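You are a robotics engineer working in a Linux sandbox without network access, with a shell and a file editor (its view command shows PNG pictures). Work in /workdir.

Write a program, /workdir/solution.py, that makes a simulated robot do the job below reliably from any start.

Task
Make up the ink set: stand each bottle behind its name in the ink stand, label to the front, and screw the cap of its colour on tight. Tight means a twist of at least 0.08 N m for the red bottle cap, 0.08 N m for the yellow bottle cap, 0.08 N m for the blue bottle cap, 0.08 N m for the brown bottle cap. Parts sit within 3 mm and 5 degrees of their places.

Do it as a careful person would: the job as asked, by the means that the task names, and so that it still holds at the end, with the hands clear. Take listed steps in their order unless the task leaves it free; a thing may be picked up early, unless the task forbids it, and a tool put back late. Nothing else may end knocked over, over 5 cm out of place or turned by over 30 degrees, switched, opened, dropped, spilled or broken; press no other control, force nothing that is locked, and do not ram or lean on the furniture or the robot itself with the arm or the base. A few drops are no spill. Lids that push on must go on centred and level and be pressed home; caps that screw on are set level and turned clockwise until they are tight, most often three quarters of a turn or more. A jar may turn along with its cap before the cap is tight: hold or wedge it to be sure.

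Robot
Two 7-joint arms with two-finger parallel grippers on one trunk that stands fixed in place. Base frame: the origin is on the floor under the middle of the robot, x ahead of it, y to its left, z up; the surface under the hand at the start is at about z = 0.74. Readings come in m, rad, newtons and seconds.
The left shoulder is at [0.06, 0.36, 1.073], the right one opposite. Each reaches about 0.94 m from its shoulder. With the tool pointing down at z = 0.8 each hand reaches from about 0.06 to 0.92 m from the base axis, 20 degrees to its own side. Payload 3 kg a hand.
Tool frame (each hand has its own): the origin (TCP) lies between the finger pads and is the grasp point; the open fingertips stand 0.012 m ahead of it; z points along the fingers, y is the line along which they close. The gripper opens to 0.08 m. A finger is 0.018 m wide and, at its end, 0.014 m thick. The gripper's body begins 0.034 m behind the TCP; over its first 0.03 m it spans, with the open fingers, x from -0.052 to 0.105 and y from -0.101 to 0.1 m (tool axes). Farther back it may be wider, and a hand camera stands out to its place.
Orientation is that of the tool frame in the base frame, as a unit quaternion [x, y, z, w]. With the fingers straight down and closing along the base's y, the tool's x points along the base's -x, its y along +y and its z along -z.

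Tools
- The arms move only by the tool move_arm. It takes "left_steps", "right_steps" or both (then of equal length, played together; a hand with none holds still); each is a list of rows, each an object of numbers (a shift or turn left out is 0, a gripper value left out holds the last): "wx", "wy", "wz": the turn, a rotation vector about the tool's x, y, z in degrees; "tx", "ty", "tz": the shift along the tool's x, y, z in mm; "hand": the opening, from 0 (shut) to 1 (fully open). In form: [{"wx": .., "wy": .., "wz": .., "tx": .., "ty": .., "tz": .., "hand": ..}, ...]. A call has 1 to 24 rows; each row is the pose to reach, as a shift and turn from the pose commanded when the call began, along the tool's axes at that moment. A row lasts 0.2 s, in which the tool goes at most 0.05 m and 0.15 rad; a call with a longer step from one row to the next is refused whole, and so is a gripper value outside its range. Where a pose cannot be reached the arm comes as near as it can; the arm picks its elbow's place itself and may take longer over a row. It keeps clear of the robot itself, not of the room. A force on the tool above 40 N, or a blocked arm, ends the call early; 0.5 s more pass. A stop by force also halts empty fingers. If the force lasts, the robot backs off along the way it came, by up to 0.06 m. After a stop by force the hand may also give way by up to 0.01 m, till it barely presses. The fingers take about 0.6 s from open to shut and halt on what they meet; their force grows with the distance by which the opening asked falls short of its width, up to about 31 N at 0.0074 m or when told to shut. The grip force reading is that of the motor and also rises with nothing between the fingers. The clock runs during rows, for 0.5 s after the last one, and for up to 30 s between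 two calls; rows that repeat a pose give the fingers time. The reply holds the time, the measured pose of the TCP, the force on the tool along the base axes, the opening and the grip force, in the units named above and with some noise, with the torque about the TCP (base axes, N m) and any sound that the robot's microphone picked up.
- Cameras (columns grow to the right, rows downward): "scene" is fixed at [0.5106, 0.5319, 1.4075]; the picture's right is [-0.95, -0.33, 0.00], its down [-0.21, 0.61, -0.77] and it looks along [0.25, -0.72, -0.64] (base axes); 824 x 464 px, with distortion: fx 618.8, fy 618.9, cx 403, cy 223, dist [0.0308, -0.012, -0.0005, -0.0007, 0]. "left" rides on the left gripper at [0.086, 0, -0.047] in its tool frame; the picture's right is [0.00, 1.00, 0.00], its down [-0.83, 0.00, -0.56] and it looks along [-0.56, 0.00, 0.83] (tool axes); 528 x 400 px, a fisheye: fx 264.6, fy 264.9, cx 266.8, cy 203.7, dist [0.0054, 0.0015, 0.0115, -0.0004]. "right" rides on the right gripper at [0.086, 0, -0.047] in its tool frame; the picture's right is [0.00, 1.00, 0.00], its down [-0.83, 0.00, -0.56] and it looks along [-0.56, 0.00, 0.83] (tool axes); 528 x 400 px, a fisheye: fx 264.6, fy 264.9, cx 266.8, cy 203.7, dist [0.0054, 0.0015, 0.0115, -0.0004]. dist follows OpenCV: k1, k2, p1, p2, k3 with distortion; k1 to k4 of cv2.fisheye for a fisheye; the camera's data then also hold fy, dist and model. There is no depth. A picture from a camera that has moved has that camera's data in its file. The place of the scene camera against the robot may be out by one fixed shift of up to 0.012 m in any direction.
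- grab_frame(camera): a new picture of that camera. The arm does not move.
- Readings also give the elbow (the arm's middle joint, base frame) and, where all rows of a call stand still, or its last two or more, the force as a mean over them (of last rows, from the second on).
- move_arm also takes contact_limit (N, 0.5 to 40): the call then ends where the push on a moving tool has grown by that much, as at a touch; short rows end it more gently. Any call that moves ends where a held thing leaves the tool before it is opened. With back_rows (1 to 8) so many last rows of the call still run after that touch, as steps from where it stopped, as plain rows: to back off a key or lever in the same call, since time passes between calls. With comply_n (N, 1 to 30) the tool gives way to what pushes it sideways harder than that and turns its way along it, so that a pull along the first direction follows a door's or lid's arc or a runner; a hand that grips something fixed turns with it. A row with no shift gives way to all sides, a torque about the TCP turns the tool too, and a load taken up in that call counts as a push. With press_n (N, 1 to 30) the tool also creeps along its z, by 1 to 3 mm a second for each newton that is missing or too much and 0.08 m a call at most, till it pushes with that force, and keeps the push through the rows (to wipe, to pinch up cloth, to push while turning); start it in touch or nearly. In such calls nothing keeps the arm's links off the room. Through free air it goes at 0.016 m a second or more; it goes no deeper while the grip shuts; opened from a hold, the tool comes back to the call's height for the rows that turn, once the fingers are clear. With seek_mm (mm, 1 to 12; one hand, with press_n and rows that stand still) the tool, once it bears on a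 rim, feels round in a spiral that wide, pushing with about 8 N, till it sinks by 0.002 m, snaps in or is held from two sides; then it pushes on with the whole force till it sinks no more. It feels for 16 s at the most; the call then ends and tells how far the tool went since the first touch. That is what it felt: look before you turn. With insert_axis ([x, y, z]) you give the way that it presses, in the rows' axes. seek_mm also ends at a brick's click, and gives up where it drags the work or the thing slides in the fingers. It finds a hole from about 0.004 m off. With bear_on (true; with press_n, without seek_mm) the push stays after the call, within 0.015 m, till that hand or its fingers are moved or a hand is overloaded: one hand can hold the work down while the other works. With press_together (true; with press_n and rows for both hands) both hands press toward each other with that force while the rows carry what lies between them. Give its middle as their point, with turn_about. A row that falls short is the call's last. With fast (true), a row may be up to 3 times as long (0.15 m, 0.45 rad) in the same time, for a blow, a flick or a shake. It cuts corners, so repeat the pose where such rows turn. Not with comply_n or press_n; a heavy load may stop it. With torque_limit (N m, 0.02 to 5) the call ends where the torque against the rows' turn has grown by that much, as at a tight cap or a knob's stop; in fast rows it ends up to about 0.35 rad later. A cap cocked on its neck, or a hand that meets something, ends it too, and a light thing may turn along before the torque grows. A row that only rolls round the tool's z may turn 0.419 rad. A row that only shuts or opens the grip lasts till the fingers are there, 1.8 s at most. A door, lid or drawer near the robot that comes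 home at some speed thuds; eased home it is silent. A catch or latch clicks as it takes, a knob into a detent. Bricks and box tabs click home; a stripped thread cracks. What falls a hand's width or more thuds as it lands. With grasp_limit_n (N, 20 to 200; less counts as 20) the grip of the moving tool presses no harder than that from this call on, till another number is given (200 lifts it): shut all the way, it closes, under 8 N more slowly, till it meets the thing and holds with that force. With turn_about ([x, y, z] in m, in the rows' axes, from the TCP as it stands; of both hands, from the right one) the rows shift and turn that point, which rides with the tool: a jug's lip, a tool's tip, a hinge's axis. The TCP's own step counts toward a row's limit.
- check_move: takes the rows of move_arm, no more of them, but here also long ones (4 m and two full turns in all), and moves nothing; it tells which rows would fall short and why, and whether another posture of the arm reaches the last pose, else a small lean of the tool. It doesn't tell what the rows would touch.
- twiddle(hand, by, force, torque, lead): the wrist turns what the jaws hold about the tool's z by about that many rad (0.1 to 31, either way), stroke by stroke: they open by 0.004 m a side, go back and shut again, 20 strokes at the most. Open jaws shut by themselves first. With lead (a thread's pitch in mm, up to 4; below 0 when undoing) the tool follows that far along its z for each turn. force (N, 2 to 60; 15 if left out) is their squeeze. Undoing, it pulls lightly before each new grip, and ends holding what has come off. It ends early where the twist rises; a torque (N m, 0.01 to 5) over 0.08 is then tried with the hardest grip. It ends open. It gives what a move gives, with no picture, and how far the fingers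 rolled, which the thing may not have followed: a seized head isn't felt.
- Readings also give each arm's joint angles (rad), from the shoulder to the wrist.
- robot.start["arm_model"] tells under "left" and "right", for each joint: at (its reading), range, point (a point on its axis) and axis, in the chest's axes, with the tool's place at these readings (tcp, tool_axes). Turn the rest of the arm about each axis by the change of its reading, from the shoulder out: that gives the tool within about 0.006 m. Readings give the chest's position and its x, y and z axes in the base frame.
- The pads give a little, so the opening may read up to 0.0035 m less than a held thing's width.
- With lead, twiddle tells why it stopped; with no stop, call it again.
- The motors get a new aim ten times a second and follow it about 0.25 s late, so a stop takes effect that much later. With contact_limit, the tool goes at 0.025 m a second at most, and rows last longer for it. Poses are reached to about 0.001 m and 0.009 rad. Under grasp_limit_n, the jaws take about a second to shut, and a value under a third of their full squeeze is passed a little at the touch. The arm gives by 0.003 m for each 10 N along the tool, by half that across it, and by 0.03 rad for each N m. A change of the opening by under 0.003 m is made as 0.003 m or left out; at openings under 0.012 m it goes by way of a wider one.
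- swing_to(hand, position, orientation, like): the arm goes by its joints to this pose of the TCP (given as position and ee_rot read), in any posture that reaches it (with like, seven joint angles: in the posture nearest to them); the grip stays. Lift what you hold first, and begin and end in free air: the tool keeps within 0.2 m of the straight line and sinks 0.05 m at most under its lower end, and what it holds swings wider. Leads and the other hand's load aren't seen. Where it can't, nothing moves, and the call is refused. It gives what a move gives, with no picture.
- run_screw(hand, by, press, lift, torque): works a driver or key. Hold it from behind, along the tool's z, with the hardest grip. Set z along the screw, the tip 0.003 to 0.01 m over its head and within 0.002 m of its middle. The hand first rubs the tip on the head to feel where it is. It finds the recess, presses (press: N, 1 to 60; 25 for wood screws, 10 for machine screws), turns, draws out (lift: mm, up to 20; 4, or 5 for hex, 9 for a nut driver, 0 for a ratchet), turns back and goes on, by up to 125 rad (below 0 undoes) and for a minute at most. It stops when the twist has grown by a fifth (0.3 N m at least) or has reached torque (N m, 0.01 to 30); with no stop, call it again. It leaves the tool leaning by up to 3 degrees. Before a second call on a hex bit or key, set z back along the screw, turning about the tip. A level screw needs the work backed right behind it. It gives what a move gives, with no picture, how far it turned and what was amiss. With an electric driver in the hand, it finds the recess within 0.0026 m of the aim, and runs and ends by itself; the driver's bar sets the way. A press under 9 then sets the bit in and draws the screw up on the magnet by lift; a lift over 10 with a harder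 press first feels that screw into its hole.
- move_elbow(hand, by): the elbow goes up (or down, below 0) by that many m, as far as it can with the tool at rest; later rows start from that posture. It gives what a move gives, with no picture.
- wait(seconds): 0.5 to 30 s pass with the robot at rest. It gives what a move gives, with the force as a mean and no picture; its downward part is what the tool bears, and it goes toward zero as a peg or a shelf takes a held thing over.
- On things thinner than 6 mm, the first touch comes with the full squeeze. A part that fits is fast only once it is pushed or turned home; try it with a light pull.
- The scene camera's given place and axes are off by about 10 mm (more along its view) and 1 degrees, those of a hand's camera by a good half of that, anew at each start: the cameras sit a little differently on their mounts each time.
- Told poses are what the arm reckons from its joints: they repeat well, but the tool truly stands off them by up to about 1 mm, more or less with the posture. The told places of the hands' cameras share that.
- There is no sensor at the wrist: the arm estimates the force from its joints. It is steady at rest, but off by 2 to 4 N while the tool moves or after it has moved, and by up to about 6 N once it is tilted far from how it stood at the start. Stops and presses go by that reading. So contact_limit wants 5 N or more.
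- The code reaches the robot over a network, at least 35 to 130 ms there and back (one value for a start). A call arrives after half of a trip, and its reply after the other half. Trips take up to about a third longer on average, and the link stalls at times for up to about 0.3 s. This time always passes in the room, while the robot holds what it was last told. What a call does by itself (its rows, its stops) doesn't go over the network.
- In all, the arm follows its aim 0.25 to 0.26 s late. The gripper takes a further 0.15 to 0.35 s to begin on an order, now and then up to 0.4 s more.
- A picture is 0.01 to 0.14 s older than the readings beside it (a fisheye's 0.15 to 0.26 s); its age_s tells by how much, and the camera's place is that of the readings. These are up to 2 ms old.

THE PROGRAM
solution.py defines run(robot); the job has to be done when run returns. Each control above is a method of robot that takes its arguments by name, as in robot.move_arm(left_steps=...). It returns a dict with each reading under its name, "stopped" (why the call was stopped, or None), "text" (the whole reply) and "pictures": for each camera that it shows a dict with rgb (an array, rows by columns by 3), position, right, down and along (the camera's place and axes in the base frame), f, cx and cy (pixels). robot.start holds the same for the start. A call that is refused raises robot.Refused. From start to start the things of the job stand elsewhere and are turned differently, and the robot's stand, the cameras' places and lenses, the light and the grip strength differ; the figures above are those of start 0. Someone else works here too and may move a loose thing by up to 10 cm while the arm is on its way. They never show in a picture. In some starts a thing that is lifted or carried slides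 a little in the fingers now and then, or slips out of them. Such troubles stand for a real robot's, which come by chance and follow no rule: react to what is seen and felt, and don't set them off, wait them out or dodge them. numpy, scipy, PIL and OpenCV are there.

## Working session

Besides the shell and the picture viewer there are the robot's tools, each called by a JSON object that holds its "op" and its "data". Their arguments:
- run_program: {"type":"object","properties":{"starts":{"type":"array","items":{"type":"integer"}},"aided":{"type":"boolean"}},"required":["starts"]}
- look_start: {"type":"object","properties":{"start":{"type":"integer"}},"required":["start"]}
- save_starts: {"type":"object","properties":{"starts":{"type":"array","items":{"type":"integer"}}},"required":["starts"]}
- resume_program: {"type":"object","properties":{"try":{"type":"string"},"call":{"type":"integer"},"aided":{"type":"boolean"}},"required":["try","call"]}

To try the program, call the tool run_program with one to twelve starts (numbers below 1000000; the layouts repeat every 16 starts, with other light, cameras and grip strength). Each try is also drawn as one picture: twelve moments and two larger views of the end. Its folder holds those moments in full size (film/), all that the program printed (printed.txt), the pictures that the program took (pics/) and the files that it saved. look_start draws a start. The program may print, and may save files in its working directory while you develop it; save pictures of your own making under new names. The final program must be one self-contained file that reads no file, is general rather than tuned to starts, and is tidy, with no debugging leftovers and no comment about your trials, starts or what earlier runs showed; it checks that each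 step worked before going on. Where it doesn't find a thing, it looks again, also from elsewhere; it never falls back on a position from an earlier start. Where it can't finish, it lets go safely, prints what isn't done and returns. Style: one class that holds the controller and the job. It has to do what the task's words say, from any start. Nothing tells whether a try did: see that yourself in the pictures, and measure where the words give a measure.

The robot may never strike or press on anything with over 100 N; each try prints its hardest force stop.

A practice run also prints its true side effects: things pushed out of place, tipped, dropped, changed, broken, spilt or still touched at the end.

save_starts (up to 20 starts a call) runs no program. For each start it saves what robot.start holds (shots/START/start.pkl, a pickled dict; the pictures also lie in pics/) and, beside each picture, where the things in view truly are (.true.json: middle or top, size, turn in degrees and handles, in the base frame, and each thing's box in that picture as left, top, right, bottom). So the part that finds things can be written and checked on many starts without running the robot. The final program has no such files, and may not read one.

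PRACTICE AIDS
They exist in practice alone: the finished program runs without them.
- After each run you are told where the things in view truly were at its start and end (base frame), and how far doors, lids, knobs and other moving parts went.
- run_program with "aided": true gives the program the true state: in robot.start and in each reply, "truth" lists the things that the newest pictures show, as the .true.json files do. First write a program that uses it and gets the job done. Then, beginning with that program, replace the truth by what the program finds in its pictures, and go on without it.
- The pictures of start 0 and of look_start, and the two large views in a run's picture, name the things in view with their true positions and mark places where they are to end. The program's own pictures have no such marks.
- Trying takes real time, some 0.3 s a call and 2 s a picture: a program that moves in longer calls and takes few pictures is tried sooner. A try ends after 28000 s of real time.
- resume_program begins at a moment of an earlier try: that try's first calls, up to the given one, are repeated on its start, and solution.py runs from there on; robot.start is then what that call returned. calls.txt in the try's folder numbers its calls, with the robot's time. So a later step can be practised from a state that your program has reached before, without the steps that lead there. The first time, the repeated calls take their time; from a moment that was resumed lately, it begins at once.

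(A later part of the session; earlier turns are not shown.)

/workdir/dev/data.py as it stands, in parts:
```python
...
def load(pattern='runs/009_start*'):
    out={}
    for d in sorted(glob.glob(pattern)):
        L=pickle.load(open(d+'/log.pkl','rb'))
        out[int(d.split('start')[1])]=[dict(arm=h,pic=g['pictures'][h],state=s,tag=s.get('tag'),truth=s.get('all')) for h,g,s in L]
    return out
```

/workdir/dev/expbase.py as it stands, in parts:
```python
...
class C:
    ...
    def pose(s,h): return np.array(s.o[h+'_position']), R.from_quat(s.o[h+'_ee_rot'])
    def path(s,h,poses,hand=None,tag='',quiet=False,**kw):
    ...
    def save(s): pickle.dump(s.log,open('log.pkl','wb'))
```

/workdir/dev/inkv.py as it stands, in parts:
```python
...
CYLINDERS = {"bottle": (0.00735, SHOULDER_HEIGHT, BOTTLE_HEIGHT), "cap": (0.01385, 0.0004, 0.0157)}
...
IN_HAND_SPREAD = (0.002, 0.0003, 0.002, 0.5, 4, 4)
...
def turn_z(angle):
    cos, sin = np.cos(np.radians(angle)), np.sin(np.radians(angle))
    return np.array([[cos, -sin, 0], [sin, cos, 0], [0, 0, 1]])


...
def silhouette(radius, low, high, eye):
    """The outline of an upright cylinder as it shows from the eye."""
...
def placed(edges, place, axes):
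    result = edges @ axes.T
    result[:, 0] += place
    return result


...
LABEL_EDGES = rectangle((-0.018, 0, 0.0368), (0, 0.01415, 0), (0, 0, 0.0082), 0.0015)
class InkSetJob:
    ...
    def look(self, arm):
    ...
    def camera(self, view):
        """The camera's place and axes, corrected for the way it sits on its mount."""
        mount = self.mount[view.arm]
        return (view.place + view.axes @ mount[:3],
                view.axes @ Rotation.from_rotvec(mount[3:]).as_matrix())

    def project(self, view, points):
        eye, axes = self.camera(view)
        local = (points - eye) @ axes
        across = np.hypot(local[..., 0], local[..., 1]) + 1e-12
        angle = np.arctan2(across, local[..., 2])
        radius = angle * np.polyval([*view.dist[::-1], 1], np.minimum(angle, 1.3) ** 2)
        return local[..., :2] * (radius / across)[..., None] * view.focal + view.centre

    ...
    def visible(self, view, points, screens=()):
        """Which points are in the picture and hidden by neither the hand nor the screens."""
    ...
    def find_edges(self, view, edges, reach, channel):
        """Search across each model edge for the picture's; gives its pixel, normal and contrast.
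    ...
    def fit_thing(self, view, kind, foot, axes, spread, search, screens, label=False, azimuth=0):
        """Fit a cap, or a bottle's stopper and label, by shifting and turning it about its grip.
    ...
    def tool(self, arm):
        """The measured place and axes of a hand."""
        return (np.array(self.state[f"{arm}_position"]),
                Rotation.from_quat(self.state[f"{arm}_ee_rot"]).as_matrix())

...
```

```bash
cd /workdir && head -100 runs/011_start17/trace.txt | cut -c1-210
```

```text
  17.8  FIND_STAND = (array([734., -70., 768.,   0.]), '') 
  35.5  CALIBRATE right = (array([730.5, -70.6, 768. ,   0.1]), array([ 0.8,  0.3,  0.2,  9. , -1.9,  0.9])) 
  53.7  CALIBRATE left = (array([730.4, -70.4, 768. ,  -0. ]), array([ 0.7, -3. , -0.2,  0.4,  2.4, -3.1])) 
  53.7  NOTE view0 red bottle None -> [656.  202.9 740. ] 20.3825
  53.7  NOTE view0 yellow bottle None -> [659.5  24.5 740. ] None
  53.7  NOTE view0 blue bottle None -> [635.4 118.4 740. ] 16.6368
  53.7  NOTE view0 brown bottle None -> [711.9 107.6 740. ] None
  53.7  NOTE view1 red cap None -> [ 550.5 -242.3  740. ] None
  53.7  NOTE view1 yellow cap None -> [ 622.9 -163.4  740. ] None
  53.7  NOTE view1 blue cap None -> [ 708.6 -254.   740. ] None
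  53.7  NOTE view1 brown cap None -> [ 661.5 -209.1  740. ] None
  53.7  NOTE view2 brown bottle [711.9 107.6 740. ] -> [712.1 107.7 740. ] 12.2314
  60.8  LOOK_FROM left [659.5  24.8 865.   60.8   0.    0. ] = None 
  64.7   NOTE view11 yellow bottle [659.6  25.3 740. ] -> [659.2  24.9 740. ] -13.2775
  64.7  LOOK_FROM left [659.6  25.3 865.  -29.2   0.    0. ] = None 
  64.7  PLAN (red bottle,yellow bottle,blue bottle,brown bottle) = plan(yellow bottle left home [659.2  24.9 808.5 -13.3   0.    0. ] -> [730.4 -44.4 816.5  -0.    0.    0. ]) cpu 0.1
  68.1   measure view12 yellow bottle fit([659.4  25.1 740. ] h-13.4 tilt[-0.  0.] n63 0.98 L)
  70.6   measure view13 yellow bottle fit([659.6  25.  740. ] h-13.5 tilt[-0.  0.] n54 0.84 L)
  72.8   measure view14 yellow bottle fit([659.3  25.2 740. ] h-13.5 tilt[0. 0.] n45 0.70 L)
  74.7   measure view15 yellow bottle fit([659.5  25.  740. ] h-13.2 tilt[0. 0.] n41 0.64 L)
  74.7   measure view15 yellow bottle fit([662.8  24.2 739.2] h-14.6 tilt[-2.6  0.6] n49 0.77 L)
  74.7  PICK = True 
  78.7  measure view16 yellow bottle fit([733.  -45.  777.2] h-0.8 tilt[-2.5  0.4] n53 0.83 L)
  78.7  SLID view16 [-0.6 -0.2  0.7] [-0.1  0.3  0.7]
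  78.7  stand view16 [ 0.1  0.4  0.  -0. ]
  82.7  LOWER [730.9 -43.7 816.5  -0.7   0.5   0. ] = 0.0006 
  85.2  RELEASE placed 0.0370 = None 
  85.2   measure view17 yellow bottle fit([730.6 -44.  748.4] h-1.1 tilt[-0. -0.] n47 0.73 L)
  85.2  CHECK_BOTTLE view17 yellow bottle = True 
  85.2  PLAN (red bottle,blue bottle,brown bottle) = plan(brown bottle right home [710.8 107.7 809.6  12.1   8.    0. ] -> [ 730.4 -148.   817.6   -0.     8.     0. ]) cpu 0.1
 101.4   measure view18 brown bottle fit([712.3 108.1 740. ] h12.7 tilt[-0.  0.] n61 0.95 L)
 103.9   measure view19 brown bottle fit([711.8 108.7 740. ] h12.7 tilt[-0. -0.] n57 0.89 L)
 106.0   measure view20 brown bottle fit([711.9 108.3 740. ] h12.0 tilt[-0. -0.] n36 0.56 L)
 107.2   measure view21 brown bottle None
 108.4  PICK = False 
 109.8  NOTE view22 brown bottle None -> [711.5 107.6 740. ] 12.7252
 109.8  PLAN (red bottle,blue bottle,brown bottle) = plan(blue bottle right home [635.1 119.2 809.6  36.5   8.    0. ] -> [730.4 -96.  817.6  20.    8.    0. ]) cpu 0.1
 112.9   measure view23 blue bottle fit([635.2 118.9 740. ] h16.7 tilt[ 0. -0.] n58 0.91 L)
 115.3   measure view24 blue bottle fit([635.2 118.8 740. ] h16.7 tilt[-0. -0.] n52 0.81 L)
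 117.4   measure view25 blue bottle fit([635.7 119.6 740. ] h17.4 tilt[-0. -0.] n44 0.69 L)
 119.2   measure view26 blue bottle fit([636.8 119.2 740. ] h18.4 tilt[-0.  0.] n35 0.55 L)
 119.2   measure view26 blue bottle fit([637.8 119.7 740.2] h17.9 tilt[-1.2 -0.8] n34 0.53 L)
 119.2  PICK = True 
 125.0  measure view27 blue bottle fit([731.2 -96.  777.1] h-1.6 tilt[-1.4 -0.8] n42 0.66 L)
 125.0  stand view27 [-0.1 -0.2  0.   0. ]
 128.2   MOVE right False [728.7 -96.5 816.7  17.9   7.8   0. ] err [ 0.4 -0.4  1. ] [ 0.2  0.  -0. ] F [-1.4, 0.4, 1.3] Tz 0.08 op 0.019 stopped in row 1 (right hand): the force on the tool changed by as muc 
 128.2  LOWER [728.7 -96.5 817.7  17.9   7.8   0. ] = 0.0000 
 130.9  RELEASE placed 0.0370 = None 
 130.9   measure view28 blue bottle fit([730.8 -96.3 747.4] h-1.2 tilt[-0. -0.] n46 0.72 L)
 130.9  CHECK_BOTTLE view28 blue bottle = True 
 130.9  PLAN (red bottle,brown bottle) = plan(red bottle left home [655.6 202.8 809.6 -10.    8.    0. ] -> [730.3   7.8 817.6 -30.    8.    0. ]) cpu 0.1
 142.3   measure view29 red bottle fit([656.5 203.7 740. ] h20.5 tilt[0. 0.] n58 0.91 L)
 144.7   measure view30 red bottle fit([656.6 203.7 740. ] h20.1 tilt[-0. -0.] n56 0.88 L)
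 146.8   measure view31 red bottle fit([655.9 204.3 740. ] h20.4 tilt[-0. -0.] n42 0.66 L)
 148.0   measure view32 red bottle fit([656.  204.2 740. ] h20.6 tilt[-0.  0.] n30 0.47 L)
 148.0   measure view32 red bottle fit([658.  203.5 739.8] h20.0 tilt[-1.7  0.5] n29 0.45 L)
 148.0  PICK = True 
 153.2  measure view33 red bottle fit([733.3   5.8 775.2] h-0.6 tilt[-3.4  2.2] n47 0.73 L)
 153.2  SLID view33 [ 1.3 -1.1  0.2] [-1.4 -2.   0.2]
 153.2  stand view33 [-0.2 -0.6  0.  -0.3]
 157.6   MOVE left False [732.8   6.3 815.7 -31.6   5.5   0. ] err [-0.3  0.1  1.8] [-0.  -0.1 -0.2] F [-1.3, 0.7, 2.0] Tz 0.32 op 0.019 stopped in row 1 (left hand): the force on the tool changed by as much 
 157.6  LOWER [732.8   6.3 816.7 -31.6   5.5   0. ] = 0.0008 
 160.2  RELEASE placed 0.0370 = None 
 160.2   measure view34 red bottle fit([730.6   7.  746.5] h-0.2 tilt[-0.  0.] n54 0.84 L)
 160.2  CHECK_BOTTLE view34 red bottle = True 
 160.2  PLAN (brown bottle) = plan(brown bottle right home [711.5 107.6 809.6  22.7   8.    0. ] -> [ 729.7 -148.8  817.6    9.7    8.     0. ]) cpu 0.0
 173.9   measure view35 brown bottle fit([711.9 107.5 740. ] h12.7 tilt[-0. -0.] n58 0.91 L)
 176.4   measure view36 brown bottle fit([712.2 107.6 740. ] h12.6 tilt[-0. -0.] n49 0.77 L)
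 178.5   measure view37 brown bottle fit([712.2 107.8 740. ] h12.3 tilt[-0. -0.] n32 0.50 L)
 180.2   measure view38 brown bottle fit([712.3 108.  740. ] h13.1 tilt[-0. -0.] n31 0.48 L)
 180.2   measure view38 brown bottle fit([713.  108.2 741.2] h12.7 tilt[-1.9 -0.7] n37 0.58 L)
 180.2  PICK = True 
 187.4  measure view39 brown bottle fit([ 731.4 -149.3  778.1] h-0.6 tilt[-2.  -0.1] n47 0.73 L)
 187.4  SLID view39 [ 0.9 -0.2 -0.8] [-0.1  0.2  0. ]
 187.4  stand view39 [-0.5  0.4  0.   0.3]
 190.2  LOWER [ 727.  -148.5  819.     9.5    8.4    0. ] = -0.0002 
 192.9  RELEASE placed 0.0370 = None 
 192.9   measure view40 brown bottle fit([ 730.  -148.7  747.7] h-0.7 tilt[-0. -0.] n43 0.67 L)
 192.9  CHECK_BOTTLE view40 brown bottle = True 
 192.9  PLAN (red cap,yellow cap,blue cap,brown cap) = plan(yellow cap right home [ 622.8 -162.5  754.    10.     0.     0. ] -> [729.6 -44.4 825.   30.    0.    0. ]) cpu 0.2
 196.5   measure view41 yellow cap fit([ 622.5 -162.8  740. ] h-0.0 tilt[ 0. -0.] n36 1.00)
 198.9   measure view42 yellow cap fit([ 622.5 -163.   740. ] h-0.0 tilt[0. 0.] n36 1.00)
 201.0   measure view43 yellow cap fit([ 622.9 -162.8  740. ] h0.0 tilt[-0. -0.] n35 0.97)
 202.8   measure view44 yellow cap fit([ 623.2 -163.6  740. ] h-0.0 tilt[-0.  0.] n30 1.00)
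 202.8   measure view44 yellow cap fit([ 622.9 -163.8  740.3] h-0.0 tilt[-0.5 -0. ] n30 1.00)
 202.8  PICK = True 
 207.6  measure view45 yellow cap fit([728.7 -44.6 830.1] h19.8 tilt[-1.2 -0.3] n24 0.83)
 207.6  stand view45 [ 0.4 -0.   0.   0. ]
 211.2  measure view46 yellow cap fit([ 622.4 -162.9  752.5] h0.1 tilt[-1.5 -0. ] n30 1.00)
 213.5  LOWER [ 621.6 -162.3  754.7   10.     0.3    0. ] = -0.0001 
 216.2  RELEASE loose 0.0460 = None 
 216.2  PLAN (red cap,yellow cap,blue cap,brown cap) = plan(brown cap right home [ 661.  -208.9  754.    10.     0.     0. ] -> [ 730.  -148.4  825.    20.     0.     0. ]) cpu 0.2
 219.5   measure view47 brown cap fit([ 660.9 -208.9  740. ] h-0.0 tilt[ 0. -0.] n34 0.94)
 221.9   measure view48 brown cap fit([ 661.1 -208.8  740. ] h-0.0 tilt[-0. -0.] n35 0.97)
 224.0   measure view49 brown cap fit([ 661.1 -208.9  740. ] h0.0 tilt[-0.  0.] n34 0.94)
 225.4   measure view50 brown cap fit([ 661.2 -208.9  740. ] h0.0 tilt[0. 0.] n23 0.79)
 225.4   measure view50 brown cap fit([ 661.5 -209.1  740.1] h-0.0 tilt[-1.3 -0.2] n24 0.80)
 225.4  PICK = True 
 229.8  measure view51 brown cap fit([ 728.8 -148.5  829.9] h9.9 tilt[1.  0.3] n23 0.77)
 229.8  SLID view51 [-0.9 -0.4 -0.2] [-0.8  2.4  0. ]
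```

```bash
cd /workdir && cat > dev/replay.py <<'E'
import sys,pickle,numpy as np; sys.path.insert(0,'dev')
from inkv import *
from PIL import Image, ImageDraw
np.set_printoptions(precision=2,suppress=True,linewidth=200)
_cache={}
def log(run):
    if run not in _cache: _cache.clear(); _cache[run]=pickle.load(open(f'runs/{run}/log.pkl','rb'))
    return _cache[run]
def at(run,i):
    arm,o,s=log(run)[i]
    j=object.__new__(InkSetJob); j.__dict__.update(pickle.loads(s['snap'])); j.state=s
    j.robot=SimpleNamespace(grab_frame=lambda camera:o)
    return j,j.look(arm)
def overlay(j,v,edges,size=200,zoom=3,channel=None,reach=3,centre=None,screens=()):
    px=j.project(v,edges[:,0]); c=(px.mean(0) if centre is None else centre).astype(int); o=c-size//2
    im=Image.fromarray(v.rgb.astype(np.uint8)).crop((*o,*(o+size))).resize((size*zoom,)*2,Image.BICUBIC); d=ImageDraw.Draw(im)
    e,n,g=j.find_edges(v,edges,reach,channel); vis=j.visible(v,edges[:,0],screens)
    for p,q,gg,ok in zip(px,e,g,vis):
        p=(p-o+.5)*zoom; q=(q-o+.5)*zoom
        d.ellipse([*(p-1.2),*(p+1.2)],fill=(0,255,0) if ok else (0,0,255))
        if ok and gg>3.5: d.ellipse([*(q-1),*(q+1)],fill=(255,0,255))
    return im.rotate(180)
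def thing_edges(j,v,kind,foot,axes,label=True):
    e=silhouette(*CYLINDERS[kind],(j.camera(v)[0]-foot)@axes)
    return placed(np.vstack([e,LABEL_EDGES]) if kind=='bottle' and label else e,foot,axes)
def sheet(tiles,n=4,name='pics/m.png'):
    w,h=tiles[0].size; W=Image.new('RGB',(w*min(n,len(tiles)),h*((len(tiles)+n-1)//n)))
    for k,t in enumerate(tiles): W.paste(t,(w*(k%n),h*(k//n)))
    W.save(name)
E
cat > dev/r1.py <<'E'
from replay import *
T=[]
for i,c,xy,h in [(13,'yellow',(659.4,25.1),-13.4),(15,'yellow',(659.4,25.1),-13.4),(21,'brown',(712,108.3),12.7),(26,'blue',(635.2,118.9),16.7),(32,'red',(656.3,204),20.3),(38,'brown',(712,107.7),12.7)]:
    j,v=at('011_start17',i)
    T.append(overlay(j,v,thing_edges(j,v,'bottle',np.array([*xy,740])/1000,turn_z(h)),size=170,channel=(.3,.35,.35)))
sheet(T,3)
E
python dev/r1.py
```

```text
(no output)
```

View /workdir/pics/m.png

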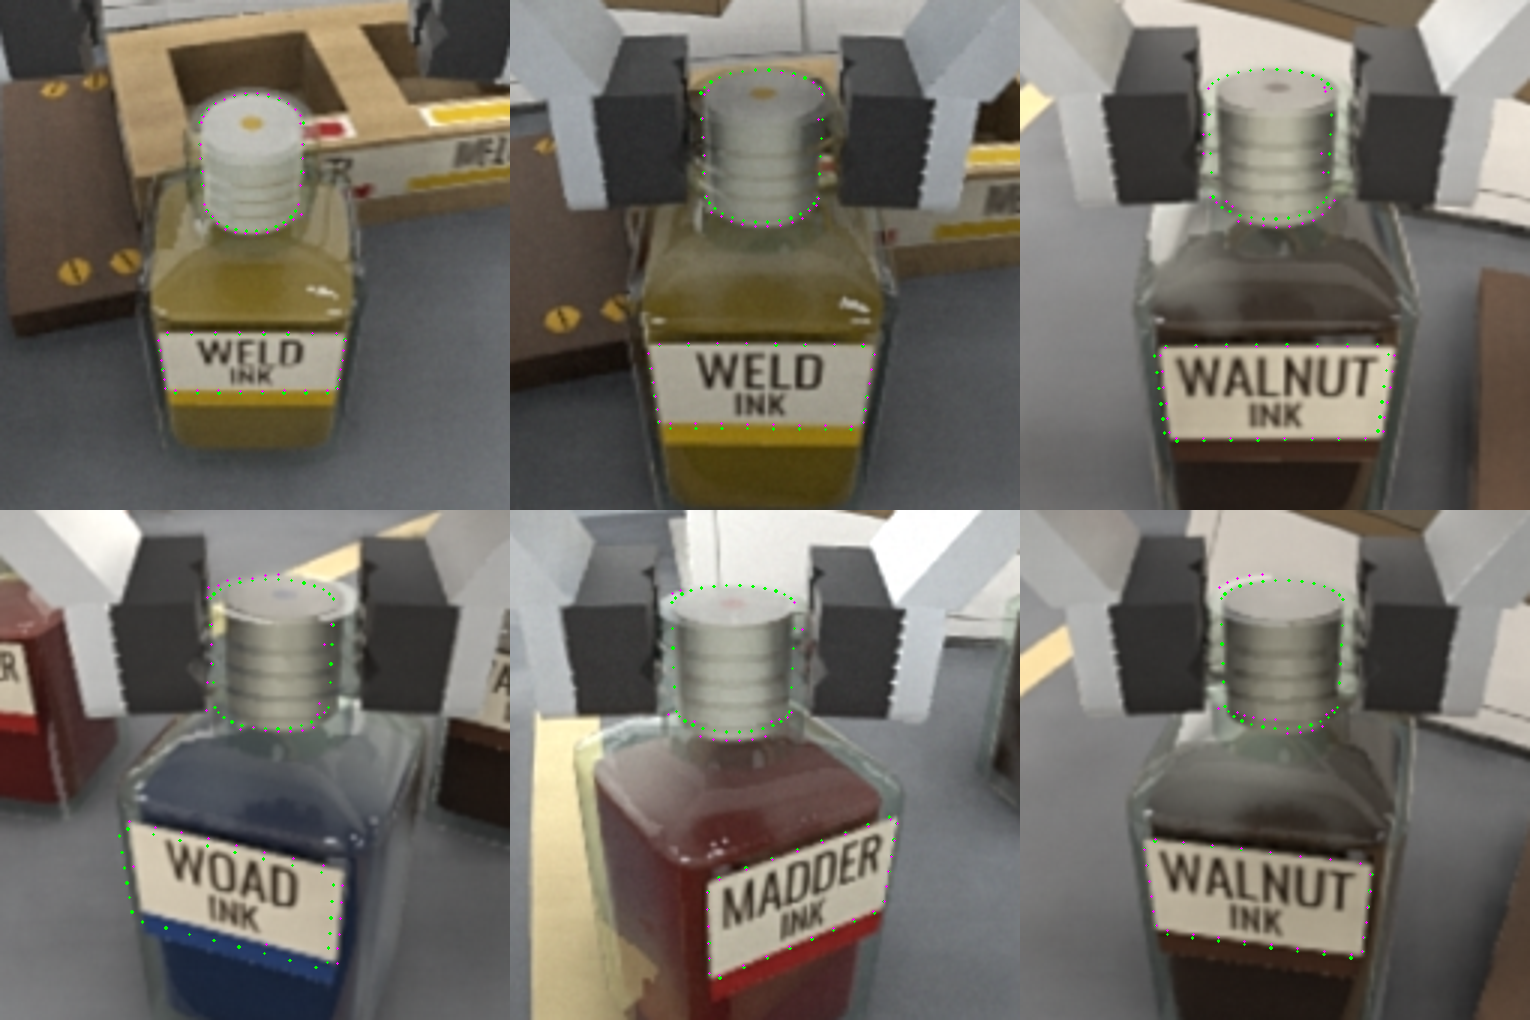

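```bash
cd /workdir && cat > dev/r2.py <<'E'
from replay import *
import inkv
base=inkv.silhouette
def variant(name):
    def sil(radius,low,high,eye):
        e=base(radius,low,high,eye)
        if radius>0.01 or name=='all': return e
        rim=e[8:22].copy(); rim[:,0,2]=high
        return {'label':e[:0],'arcs':np.vstack([e[8:22],rim]),'rim':rim}[name]
    inkv.silhouette=sil
for a,b,c in [(15,16,'yellow'),(26,27,'blue'),(32,33,'red'),(38,39,'brown')]:
    for name in ['all','label','rim','arcs']:
        variant(name)
        j,v=at('011_start17',a); t=j.things['bottle',c]; p,R=j.tool(v.arm); az=j.pose[v.arm][3]
        foot=t.foot-R[:,1]*((t.foot-p)@R[:,1])
        u=j.fit_thing(v,'bottle',foot,turn_z(t.heading),(0.001,0.0005,0,0,0,3),.004,(),True,az)
        f=j.fit_thing(v,'bottle',u.foot,u.axes,IN_HAND_SPREAD,.003,(),True,az)
        j2,v2=at('011_start17',b); p2,R2=j2.tool(v.arm); az2=j2.pose[v.arm][3]
        F=p2+R2@((f.foot-p)@R); A=R2@R.T@f.axes
        g=j2.fit_thing(v2,'bottle',F,A,IN_HAND_SPREAD,.003,(),True,az2)
        H=turn_z(az); H2=turn_z(az2)
        print(c[:3],name.ljust(5),'upright',((u.foot-p)@H)[:2]*1000,'%.1f %.2f'%(u.heading,u.share),'free',(f.foot-u.foot)@H*1000,Rotation.from_matrix(f.axes@u.axes.T).as_rotvec(degrees=True)@H,'%.2f'%f.share,'| later',(g.foot-F)@H2*1000,Rotation.from_matrix(g.axes@A.T).as_rotvec(degrees=True)@H2,'%.2f'%g.share)
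E
python dev/r2.py
```

```text
yel all   upright [-0.19  0.07] -13.3 0.64 free [ 3.46 -0.07 -0.79] [ 0.06 -2.71 -1.36] 0.77 | later [-0.6  -0.22  0.69] [-0.08  0.28  0.71] 0.83
yel label upright [-0.17  0.12] -13.1 0.89 free [ 1.11 -0.1   0.75] [-0.05 -1.66 -0.29] 1.00 | later [ 0.41 -0.18  0.21] [-0.05 -0.33 -0.09] 1.00
yel rim   upright [-0.08  0.16] -13.0 0.83 free [ 0.6  -0.11  0.86] [-0.06 -1.32 -0.28] 0.88 | later [ 0.54 -0.2   0.26] [-0.06 -0.5  -0.15] 0.86
yel arcs  upright [-0.1   0.13] -13.1 0.70 free [ 2.61 -0.12 -0.24] [-0.03 -2.39 -0.59] 0.79 | later [ 0.46 -0.28 -0.02] [-0.1  -0.22 -0.14] 0.84
blu all   upright [ 1.57 -0.43] 18.1 0.52 free [ 1.13 -0.11  0.24] [-0.02 -1.51 -0.42] 0.53 | later [-0.07  0.07 -0.18] [ 0.12 -0.04 -0.85] 0.67
blu label upright [ 1.44 -0.5 ] 17.9 1.00 free [ 1.21 -0.09  0.36] [-0.   -1.63 -0.38] 1.00 | later [-0.21  0.11  0.06] [ 0.06 -0.12 -0.64] 1.00
blu rim   upright [ 1.52 -0.42] 18.1 0.76 free [ 2.24 -0.02 -0.28] [ 0.03 -2.06 -0.27] 0.88 | later [-1.74  0.03  0.8 ] [ 0.14  0.64 -0.94] 0.98
blu arcs  upright [ 1.54 -0.4 ] 18.2 0.62 free [ 2.22 -0.02 -0.3 ] [ 0.03 -2.03 -0.29] 0.73 | later [-1.75  0.02  0.85] [ 0.15  0.6  -0.99] 0.79
red all   upright [-1.22  0.2 ] 20.6 0.44 free [ 1.82 -0.32 -0.06] [-0.13 -1.49 -0.68] 0.45 | later [ 2.01 -0.26  0.05] [-0.16 -2.67  0.29] 0.75
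red label upright [-1.11  0.14] 20.4 1.00 free [ 1.55 -0.27  0.02] [-0.1  -1.32 -0.61] 1.00 | later [ 0.08 -0.32  0.06] [-0.12 -0.14 -0.11] 1.00
red rim   upright [-1.17  0.15] 20.4 1.00 free [ 1.41 -0.25  0.16] [-0.08 -1.26 -0.61] 1.00 | later [-0.18 -0.28  0.2 ] [-0.13 -0.05 -0.02] 0.86
red arcs  upright [-1.16  0.14] 20.4 0.80 free [ 1.44 -0.26  0.16] [-0.08 -1.28 -0.64] 0.84 | later [-0.21 -0.28  0.2 ] [-0.14 -0.03  0.  ] 0.66
bro all   upright [ 1.39 -0.1 ] 13.2 0.48 free [ 0.7  -0.16  1.16] [-0.09 -1.98 -0.45] 0.58 | later [ 0.88 -0.32 -0.78] [-0.04  0.22  0.02] 0.75
bro label upright [ 1.31 -0.16] 13.0 1.00 free [ 1.19 -0.04  0.42] [ 0.   -1.63 -0.22] 1.00 | later [ 0.33 -0.28  0.22] [-0.1  -0.23  0.21] 1.00
bro rim   upright [ 1.43 -0.09] 13.2 0.93 free [ 0.24 -0.13  0.82] [ 0.01 -1.21 -0.5 ] 0.93 | later [ 0.55 -0.31  0.23] [-0.07 -0.48  0.05] 0.95
bro arcs  upright [ 1.44 -0.07] 13.3 0.73 free [ 0.2  -0.12  0.84] [ 0.03 -1.2  -0.52] 0.77 | later [ 0.57 -0.31  0.25] [-0.06 -0.53  0.03] 0.82
```

```bash
cd /workdir && wc -l src/* && cat src/a_head.py
```

```text
  248 src/a_head.py
  367 src/b_see.py
  248 src/c_move.py
  388 src/d_job.py
    4 src/e_run.py
 1255 total
"""Make up the ink set: stand four bottles in their pockets and screw their caps on.

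Lengths are in metres and angles in degrees. A hand pose is the array
[x, y, z, azimuth, lean, roll]: the fingers point down, are leant outward by `lean`
toward `azimuth`, and `roll` (0 or 180) puts the camera behind or ahead of them.
A box is an array of four rows: its middle and its three half axes.
"""
from itertools import permutations, product
from types import SimpleNamespace

import cv2
import numpy as np
from scipy.spatial.transform import Rotation

ARMS = {"left": 1, "right": -1}
SHOULDERS = {arm: np.array([0.06, 0.36 * side, 1.073]) for arm, side in ARMS.items()}
COLOURS = ("red", "yellow", "blue", "brown")

BENCH = 0.740
STAND_TOP = BENCH + 0.028
POCKET_FLOOR = BENCH + 0.008
POCKET_WIDTH = 0.037
POCKET_PITCH = 0.052
BOTTLE_HEIGHT = 0.070
SHOULDER_HEIGHT = 0.056
CAP_RADIUS = 0.014
CAP_HEIGHT = 0.016
CAP_RESTING = POCKET_FLOOR + 0.063
CAP_HOME = POCKET_FLOOR + 0.057
THREAD_PITCH = 0.003

# Per kind of thing: the height of the fingertips over its foot when it is gripped,
# the opening for coming and going, and the opening that is read while it is held.
GRIPS = {
    "bottle": SimpleNamespace(tips=0.0565, opening=0.042, width=0.019),
    "cap": SimpleNamespace(tips=0.002, opening=0.046, width=0.027),
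}
# Radius, foot and top of what is round on them: a bottle's white stopper, a cap as a whole.
CYLINDERS = {"bottle": (0.00735, SHOULDER_HEIGHT, BOTTLE_HEIGHT), "cap": (0.01385, 0.0004, 0.0157)}
STROKE_OPENING = 0.037
CLEARANCE = 0.0025
LEANS = (0, 8, 15, 21, 27, 33, 39, 44)
TOUCH = 8
TRIES = 8
# How freely a held thing may shift (ahead, across, up) and turn (about the same) in the fingers.
IN_HAND_SPREAD = (0.002, 0.0003, 0.002, 0.5, 4, 4)
# Offsets in x, y and heading for one try after another at a pocket or neck.
NUDGES = ((0, 0, 0), (0, 0, 0), (0.0013, 0, 0), (-0.0013, 0, 0), (0, 0.0013, 0), (0, -0.0013, 0))
# Small turns and shifts that ease a bottle past the rim of its pocket.
EASING = ((0, 0, 0, 2.5, 0, 0), (0, 0, 0, -2.5, 0, 0), (0.001, 0, 0, 0, 0, 0),
          (0, 0.001, 0, 0, 0, 0), (-0.001, 0, 0, 0, 0, 0), (0, -0.001, 0, 0, 0, 0))

# A tone is a colour against the grey of the bench, in logarithms:
# its brightness, red less green, and green less blue.
TONES = {
    "bottle": {"red": (-0.8, 0.65, 0.13), "yellow": (-0.5, 0.18, 0.88),
               "blue": (-0.8, -0.13, -0.23), "brown": (-1.0, 0.16, 0.21)},
    "cap": {"red": (-0.45, 0.95, 0.08), "yellow": (0.0, 0.2, 1.25),
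            "blue": (-0.37, -0.24, -0.41), "brown": (-0.58, 0.27, 0.19)},
}


def unit(vectors):
    return vectors / (np.linalg.norm(vectors, axis=-1, keepdims=True) + 1e-12)


def wrap(angle):
    return (angle + 180) % 360 - 180


def bearing(vectors):
    return np.degrees(np.arctan2(vectors[..., 1], vectors[..., 0]))


def raised(pose, height):
    return pose + np.array([0, 0, height, 0, 0, 0])


def orientation(poses):
    angles = poses[..., 3:] * (1, -1, 1) + (0, 180, 0)
    return Rotation.from_euler("ZYZ", angles, degrees=True).as_matrix()


def between(poses, step, turn):
    """Poses along the straight lines through the given ones, the first left out."""
    path = []
    for start, end in zip(poses, poses[1:]):
        change = end - start
        count = int(max(np.linalg.norm(change[:3]) / step, abs(change[3:]).sum() / turn)) + 1
        path.extend(np.linspace(start, end, count + 1)[1:])


def turn_z(angle):
    cos, sin = np.cos(np.radians(angle)), np.sin(np.radians(angle))
    return np.array([[cos, -sin, 0], [sin, cos, 0], [0, 0, 1]])


def lattice(xs, ys, zs):
    """All points with these coordinates; a single value makes no axis of the result."""
    return np.stack(np.meshgrid(xs, ys, zs, indexing="ij"), -1).squeeze()


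def box(low, high):
    low, high = np.array(low), np.array(high)
    return np.vstack([(low + high) / 2, np.diag(high - low) / 2])


def moved(boxes, place, axes):
    """The boxes carried to a place and turned; several places give several sets."""
    turned = np.asarray(boxes) @ np.swapaxes(axes, -1, -2)[..., None, :, :]
    return turned + place[..., None, None, :] * [[1], [0], [0], [0]]


def separation(sets, others):
    """For each set of boxes, a lower bound of its distance from the other boxes."""
    mine, theirs = np.broadcast_arrays(sets[:, :, None], others)
    apart = theirs[..., 0, :] - mine[..., 0, :]
    halves = np.concatenate([mine[..., 1:, :], theirs[..., 1:, :]], -2)

    def gap(ways, apart, halves):
        extent = abs(ways @ np.swapaxes(halves, -1, -2)).sum(-1)
        return (abs(ways @ apart[..., None])[..., 0] - extent).max(-1)

    gaps = gap(unit(halves), apart, halves)
    near = gaps < 0.02
    crossed = np.cross(halves[near][:, :3, None], halves[near][:, None, 3:]).reshape(-1, 9, 3)
    gaps[near] = np.maximum(gaps[near], gap(unit(crossed), apart[near], halves[near]))
    return gaps.min((1, 2))


def rectangle(middle, half_a, half_b, inset):
    """Points on a rectangle's sides, each with its tangent and its outward direction."""
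    half_a, half_b, sides = np.array(half_a), np.array(half_b), []
    for out, along in ((half_a, half_b), (-half_a, half_b), (half_b, half_a), (-half_b, half_a)):
        length = np.linalg.norm(along)
        for share in np.linspace(-1, 1, 4 + int(length / 0.003)) * (1 - inset / length):
            sides.append([middle + out + share * along, unit(along), unit(out)])
    return np.array(sides)


def arc(radius, height, angles):
    """Points on a level circle, each with its tangent and its outward direction."""
    out = np.stack([np.cos(angles), np.sin(angles), 0 * angles], -1)
    return np.stack([radius * out + (0, 0, height), np.cross((0, 0, 1), out), out], 1)


def silhouette(radius, low, high, eye):
    """The outline of an upright cylinder as it shows from the eye."""
    toward = np.arctan2(eye[1], eye[0])
    flank = np.arccos(min(radius / (np.hypot(*eye[:2]) + 1e-9), 1))
    sides = arc(radius, 0, toward + np.repeat([flank, -flank], 4))
    sides[:, 0, 2] = np.tile(np.linspace(low + 0.003, high - 0.003, 4), 2)
    sides[:, 1] = (0, 0, 1)
    near = toward + flank * np.linspace(-0.9, 0.9, 14)
    far = toward + np.pi + (np.pi - flank) * np.linspace(-0.9, 0.9, 14)
    bottom, top = arc(radius, low, near), arc(radius, high, far if eye[2] > high else near)
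    if eye[2] <= high:
        top[:, 2] = (0, 0, 1)
    return np.vstack([sides, bottom, top])


def placed(edges, place, axes):
    result = edges @ axes.T
    result[:, 0] += place
    return result


STAND_EDGES = np.vstack(
    [rectangle((0, 0, 0), (0.0298, 0, 0), (0, 0.111, 0), 0.0015)]
    + [rectangle((0, slot * POCKET_PITCH, 0), (POCKET_WIDTH / 2, 0, 0),
                 (0, POCKET_WIDTH / 2, 0), 0.003) * [[1], [1], [-1]]
       for slot in (1.5, 0.5, -0.5, -1.5)])
LABEL_EDGES = rectangle((-0.018, 0, 0.0368), (0, 0.01415, 0), (0, 0, 0.0082), 0.0015)


class InkSetJob:
    """The controller of both arms and the job itself."""

    def __init__(self, robot):
        self.robot = robot
        self.state = robot.start
        self.aim = {arm: self.tool(arm) for arm in ARMS}
        self.pose = {arm: np.array([*place, bearing(-axes[:, 0]), 0, 0])
                     for arm, (place, axes) in self.aim.items()}
        self.mount = {arm: np.zeros(6) for arm in ARMS}
        self.grey = {}
        self.stand = None
        self.leaflet = None
        self.slots = {}
        self.things = {
            (kind, colour): SimpleNamespace(kind=kind, colour=colour, stage="loose", foot=None,
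                                            heading=None, seen_from=np.inf, tries=0)
            for kind, colour in product(GRIPS, COLOURS)}
        self.held = None

    # ---------------------------------------------------------------- the scene as boxes

    def on_stand(self, points):
        """From the stand's frame (x to its back, y to its left, z from the floor) to the base."""
        return np.asarray(points) @ turn_z(self.stand[3]).T + (*self.stand[:2], 0)

    def off_stand(self, points):
        return (points - np.array([*self.stand[:2], 0])) @ turn_z(self.stand[3])

    def pocket(self, colour, height):
        return self.on_stand((0, self.slots[colour] * POCKET_PITCH, height))

    @staticmethod
    def hand_boxes(opening):
        """Fingers, body and, last of all, the camera, in the tool's frame."""
        half = opening / 2
        finger = np.array([box((-0.009, half, -0.012), (0.009, half + 0.0145, 0.012)),
                           box((-0.009, half + 0.008, -0.017), (0.009, half + 0.02, -0.01)),
                           box((-0.0105, half + 0.009, -0.036), (0.0105, half + 0.026, -0.016))])
        return np.array([*finger, *finger * (1, -1, 1),
                         box((-0.053, -0.102, -0.13), (0.033, 0.102, -0.034)),
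                         box((0.033, -0.025, -0.09), (0.107, 0.025, -0.034))])

    @staticmethod
    def thing_boxes(thing, spare=0.0):
        """A bottle or cap in its own frame, whose origin is the middle of its foot."""
        if thing.kind == "cap":
            tiers = [(CAP_RADIUS, 0, CAP_HEIGHT)]
        else:
            half = 0.0255 if thing.heading is None else 0.018
            tiers = [(half, 0, SHOULDER_HEIGHT), (0.011, SHOULDER_HEIGHT, BOTTLE_HEIGHT)]
        return np.array([box((-half - spare, -half - spare, low),
                             (half + spare, half + spare, high + spare))
                         for half, low, high in tiers])

    def obstacles(self, without=(), spare=0.003):
        """The bench, what is fixed on it, and the bottles and caps whose places are known."""
        fixed = [box((-0.3, -1, 0.6), (0.5, 1, BENCH - 0.002)),
                 box((-0.03, -0.111, BENCH), (0.03, 0.111, STAND_TOP)),
                 box((-0.046, 0.096, BENCH), (0.046, 0.142, POCKET_FLOOR)),
                 box((-0.046, -0.142, BENCH), (0.046, -0.096, POCKET_FLOOR)),
                 box((-0.005, 0.33, BENCH), (0.06, 0.8, BENCH + 0.085))]
        boxes = [moved(fixed, self.on_stand((0, 0, 0)), turn_z(self.stand[3]))]
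        if self.leaflet is not None:
            boxes.append(self.leaflet)
        for thing in self.things.values():
            if thing.foot is None or thing.stage == "held" or any(thing is t for t in without):
                continue
            loose = thing.stage == "loose"
            boxes.append(moved(self.thing_boxes(thing, spare * loose), thing.foot,
                               turn_z(thing.heading or 0)))
        return np.vstack(boxes)
```

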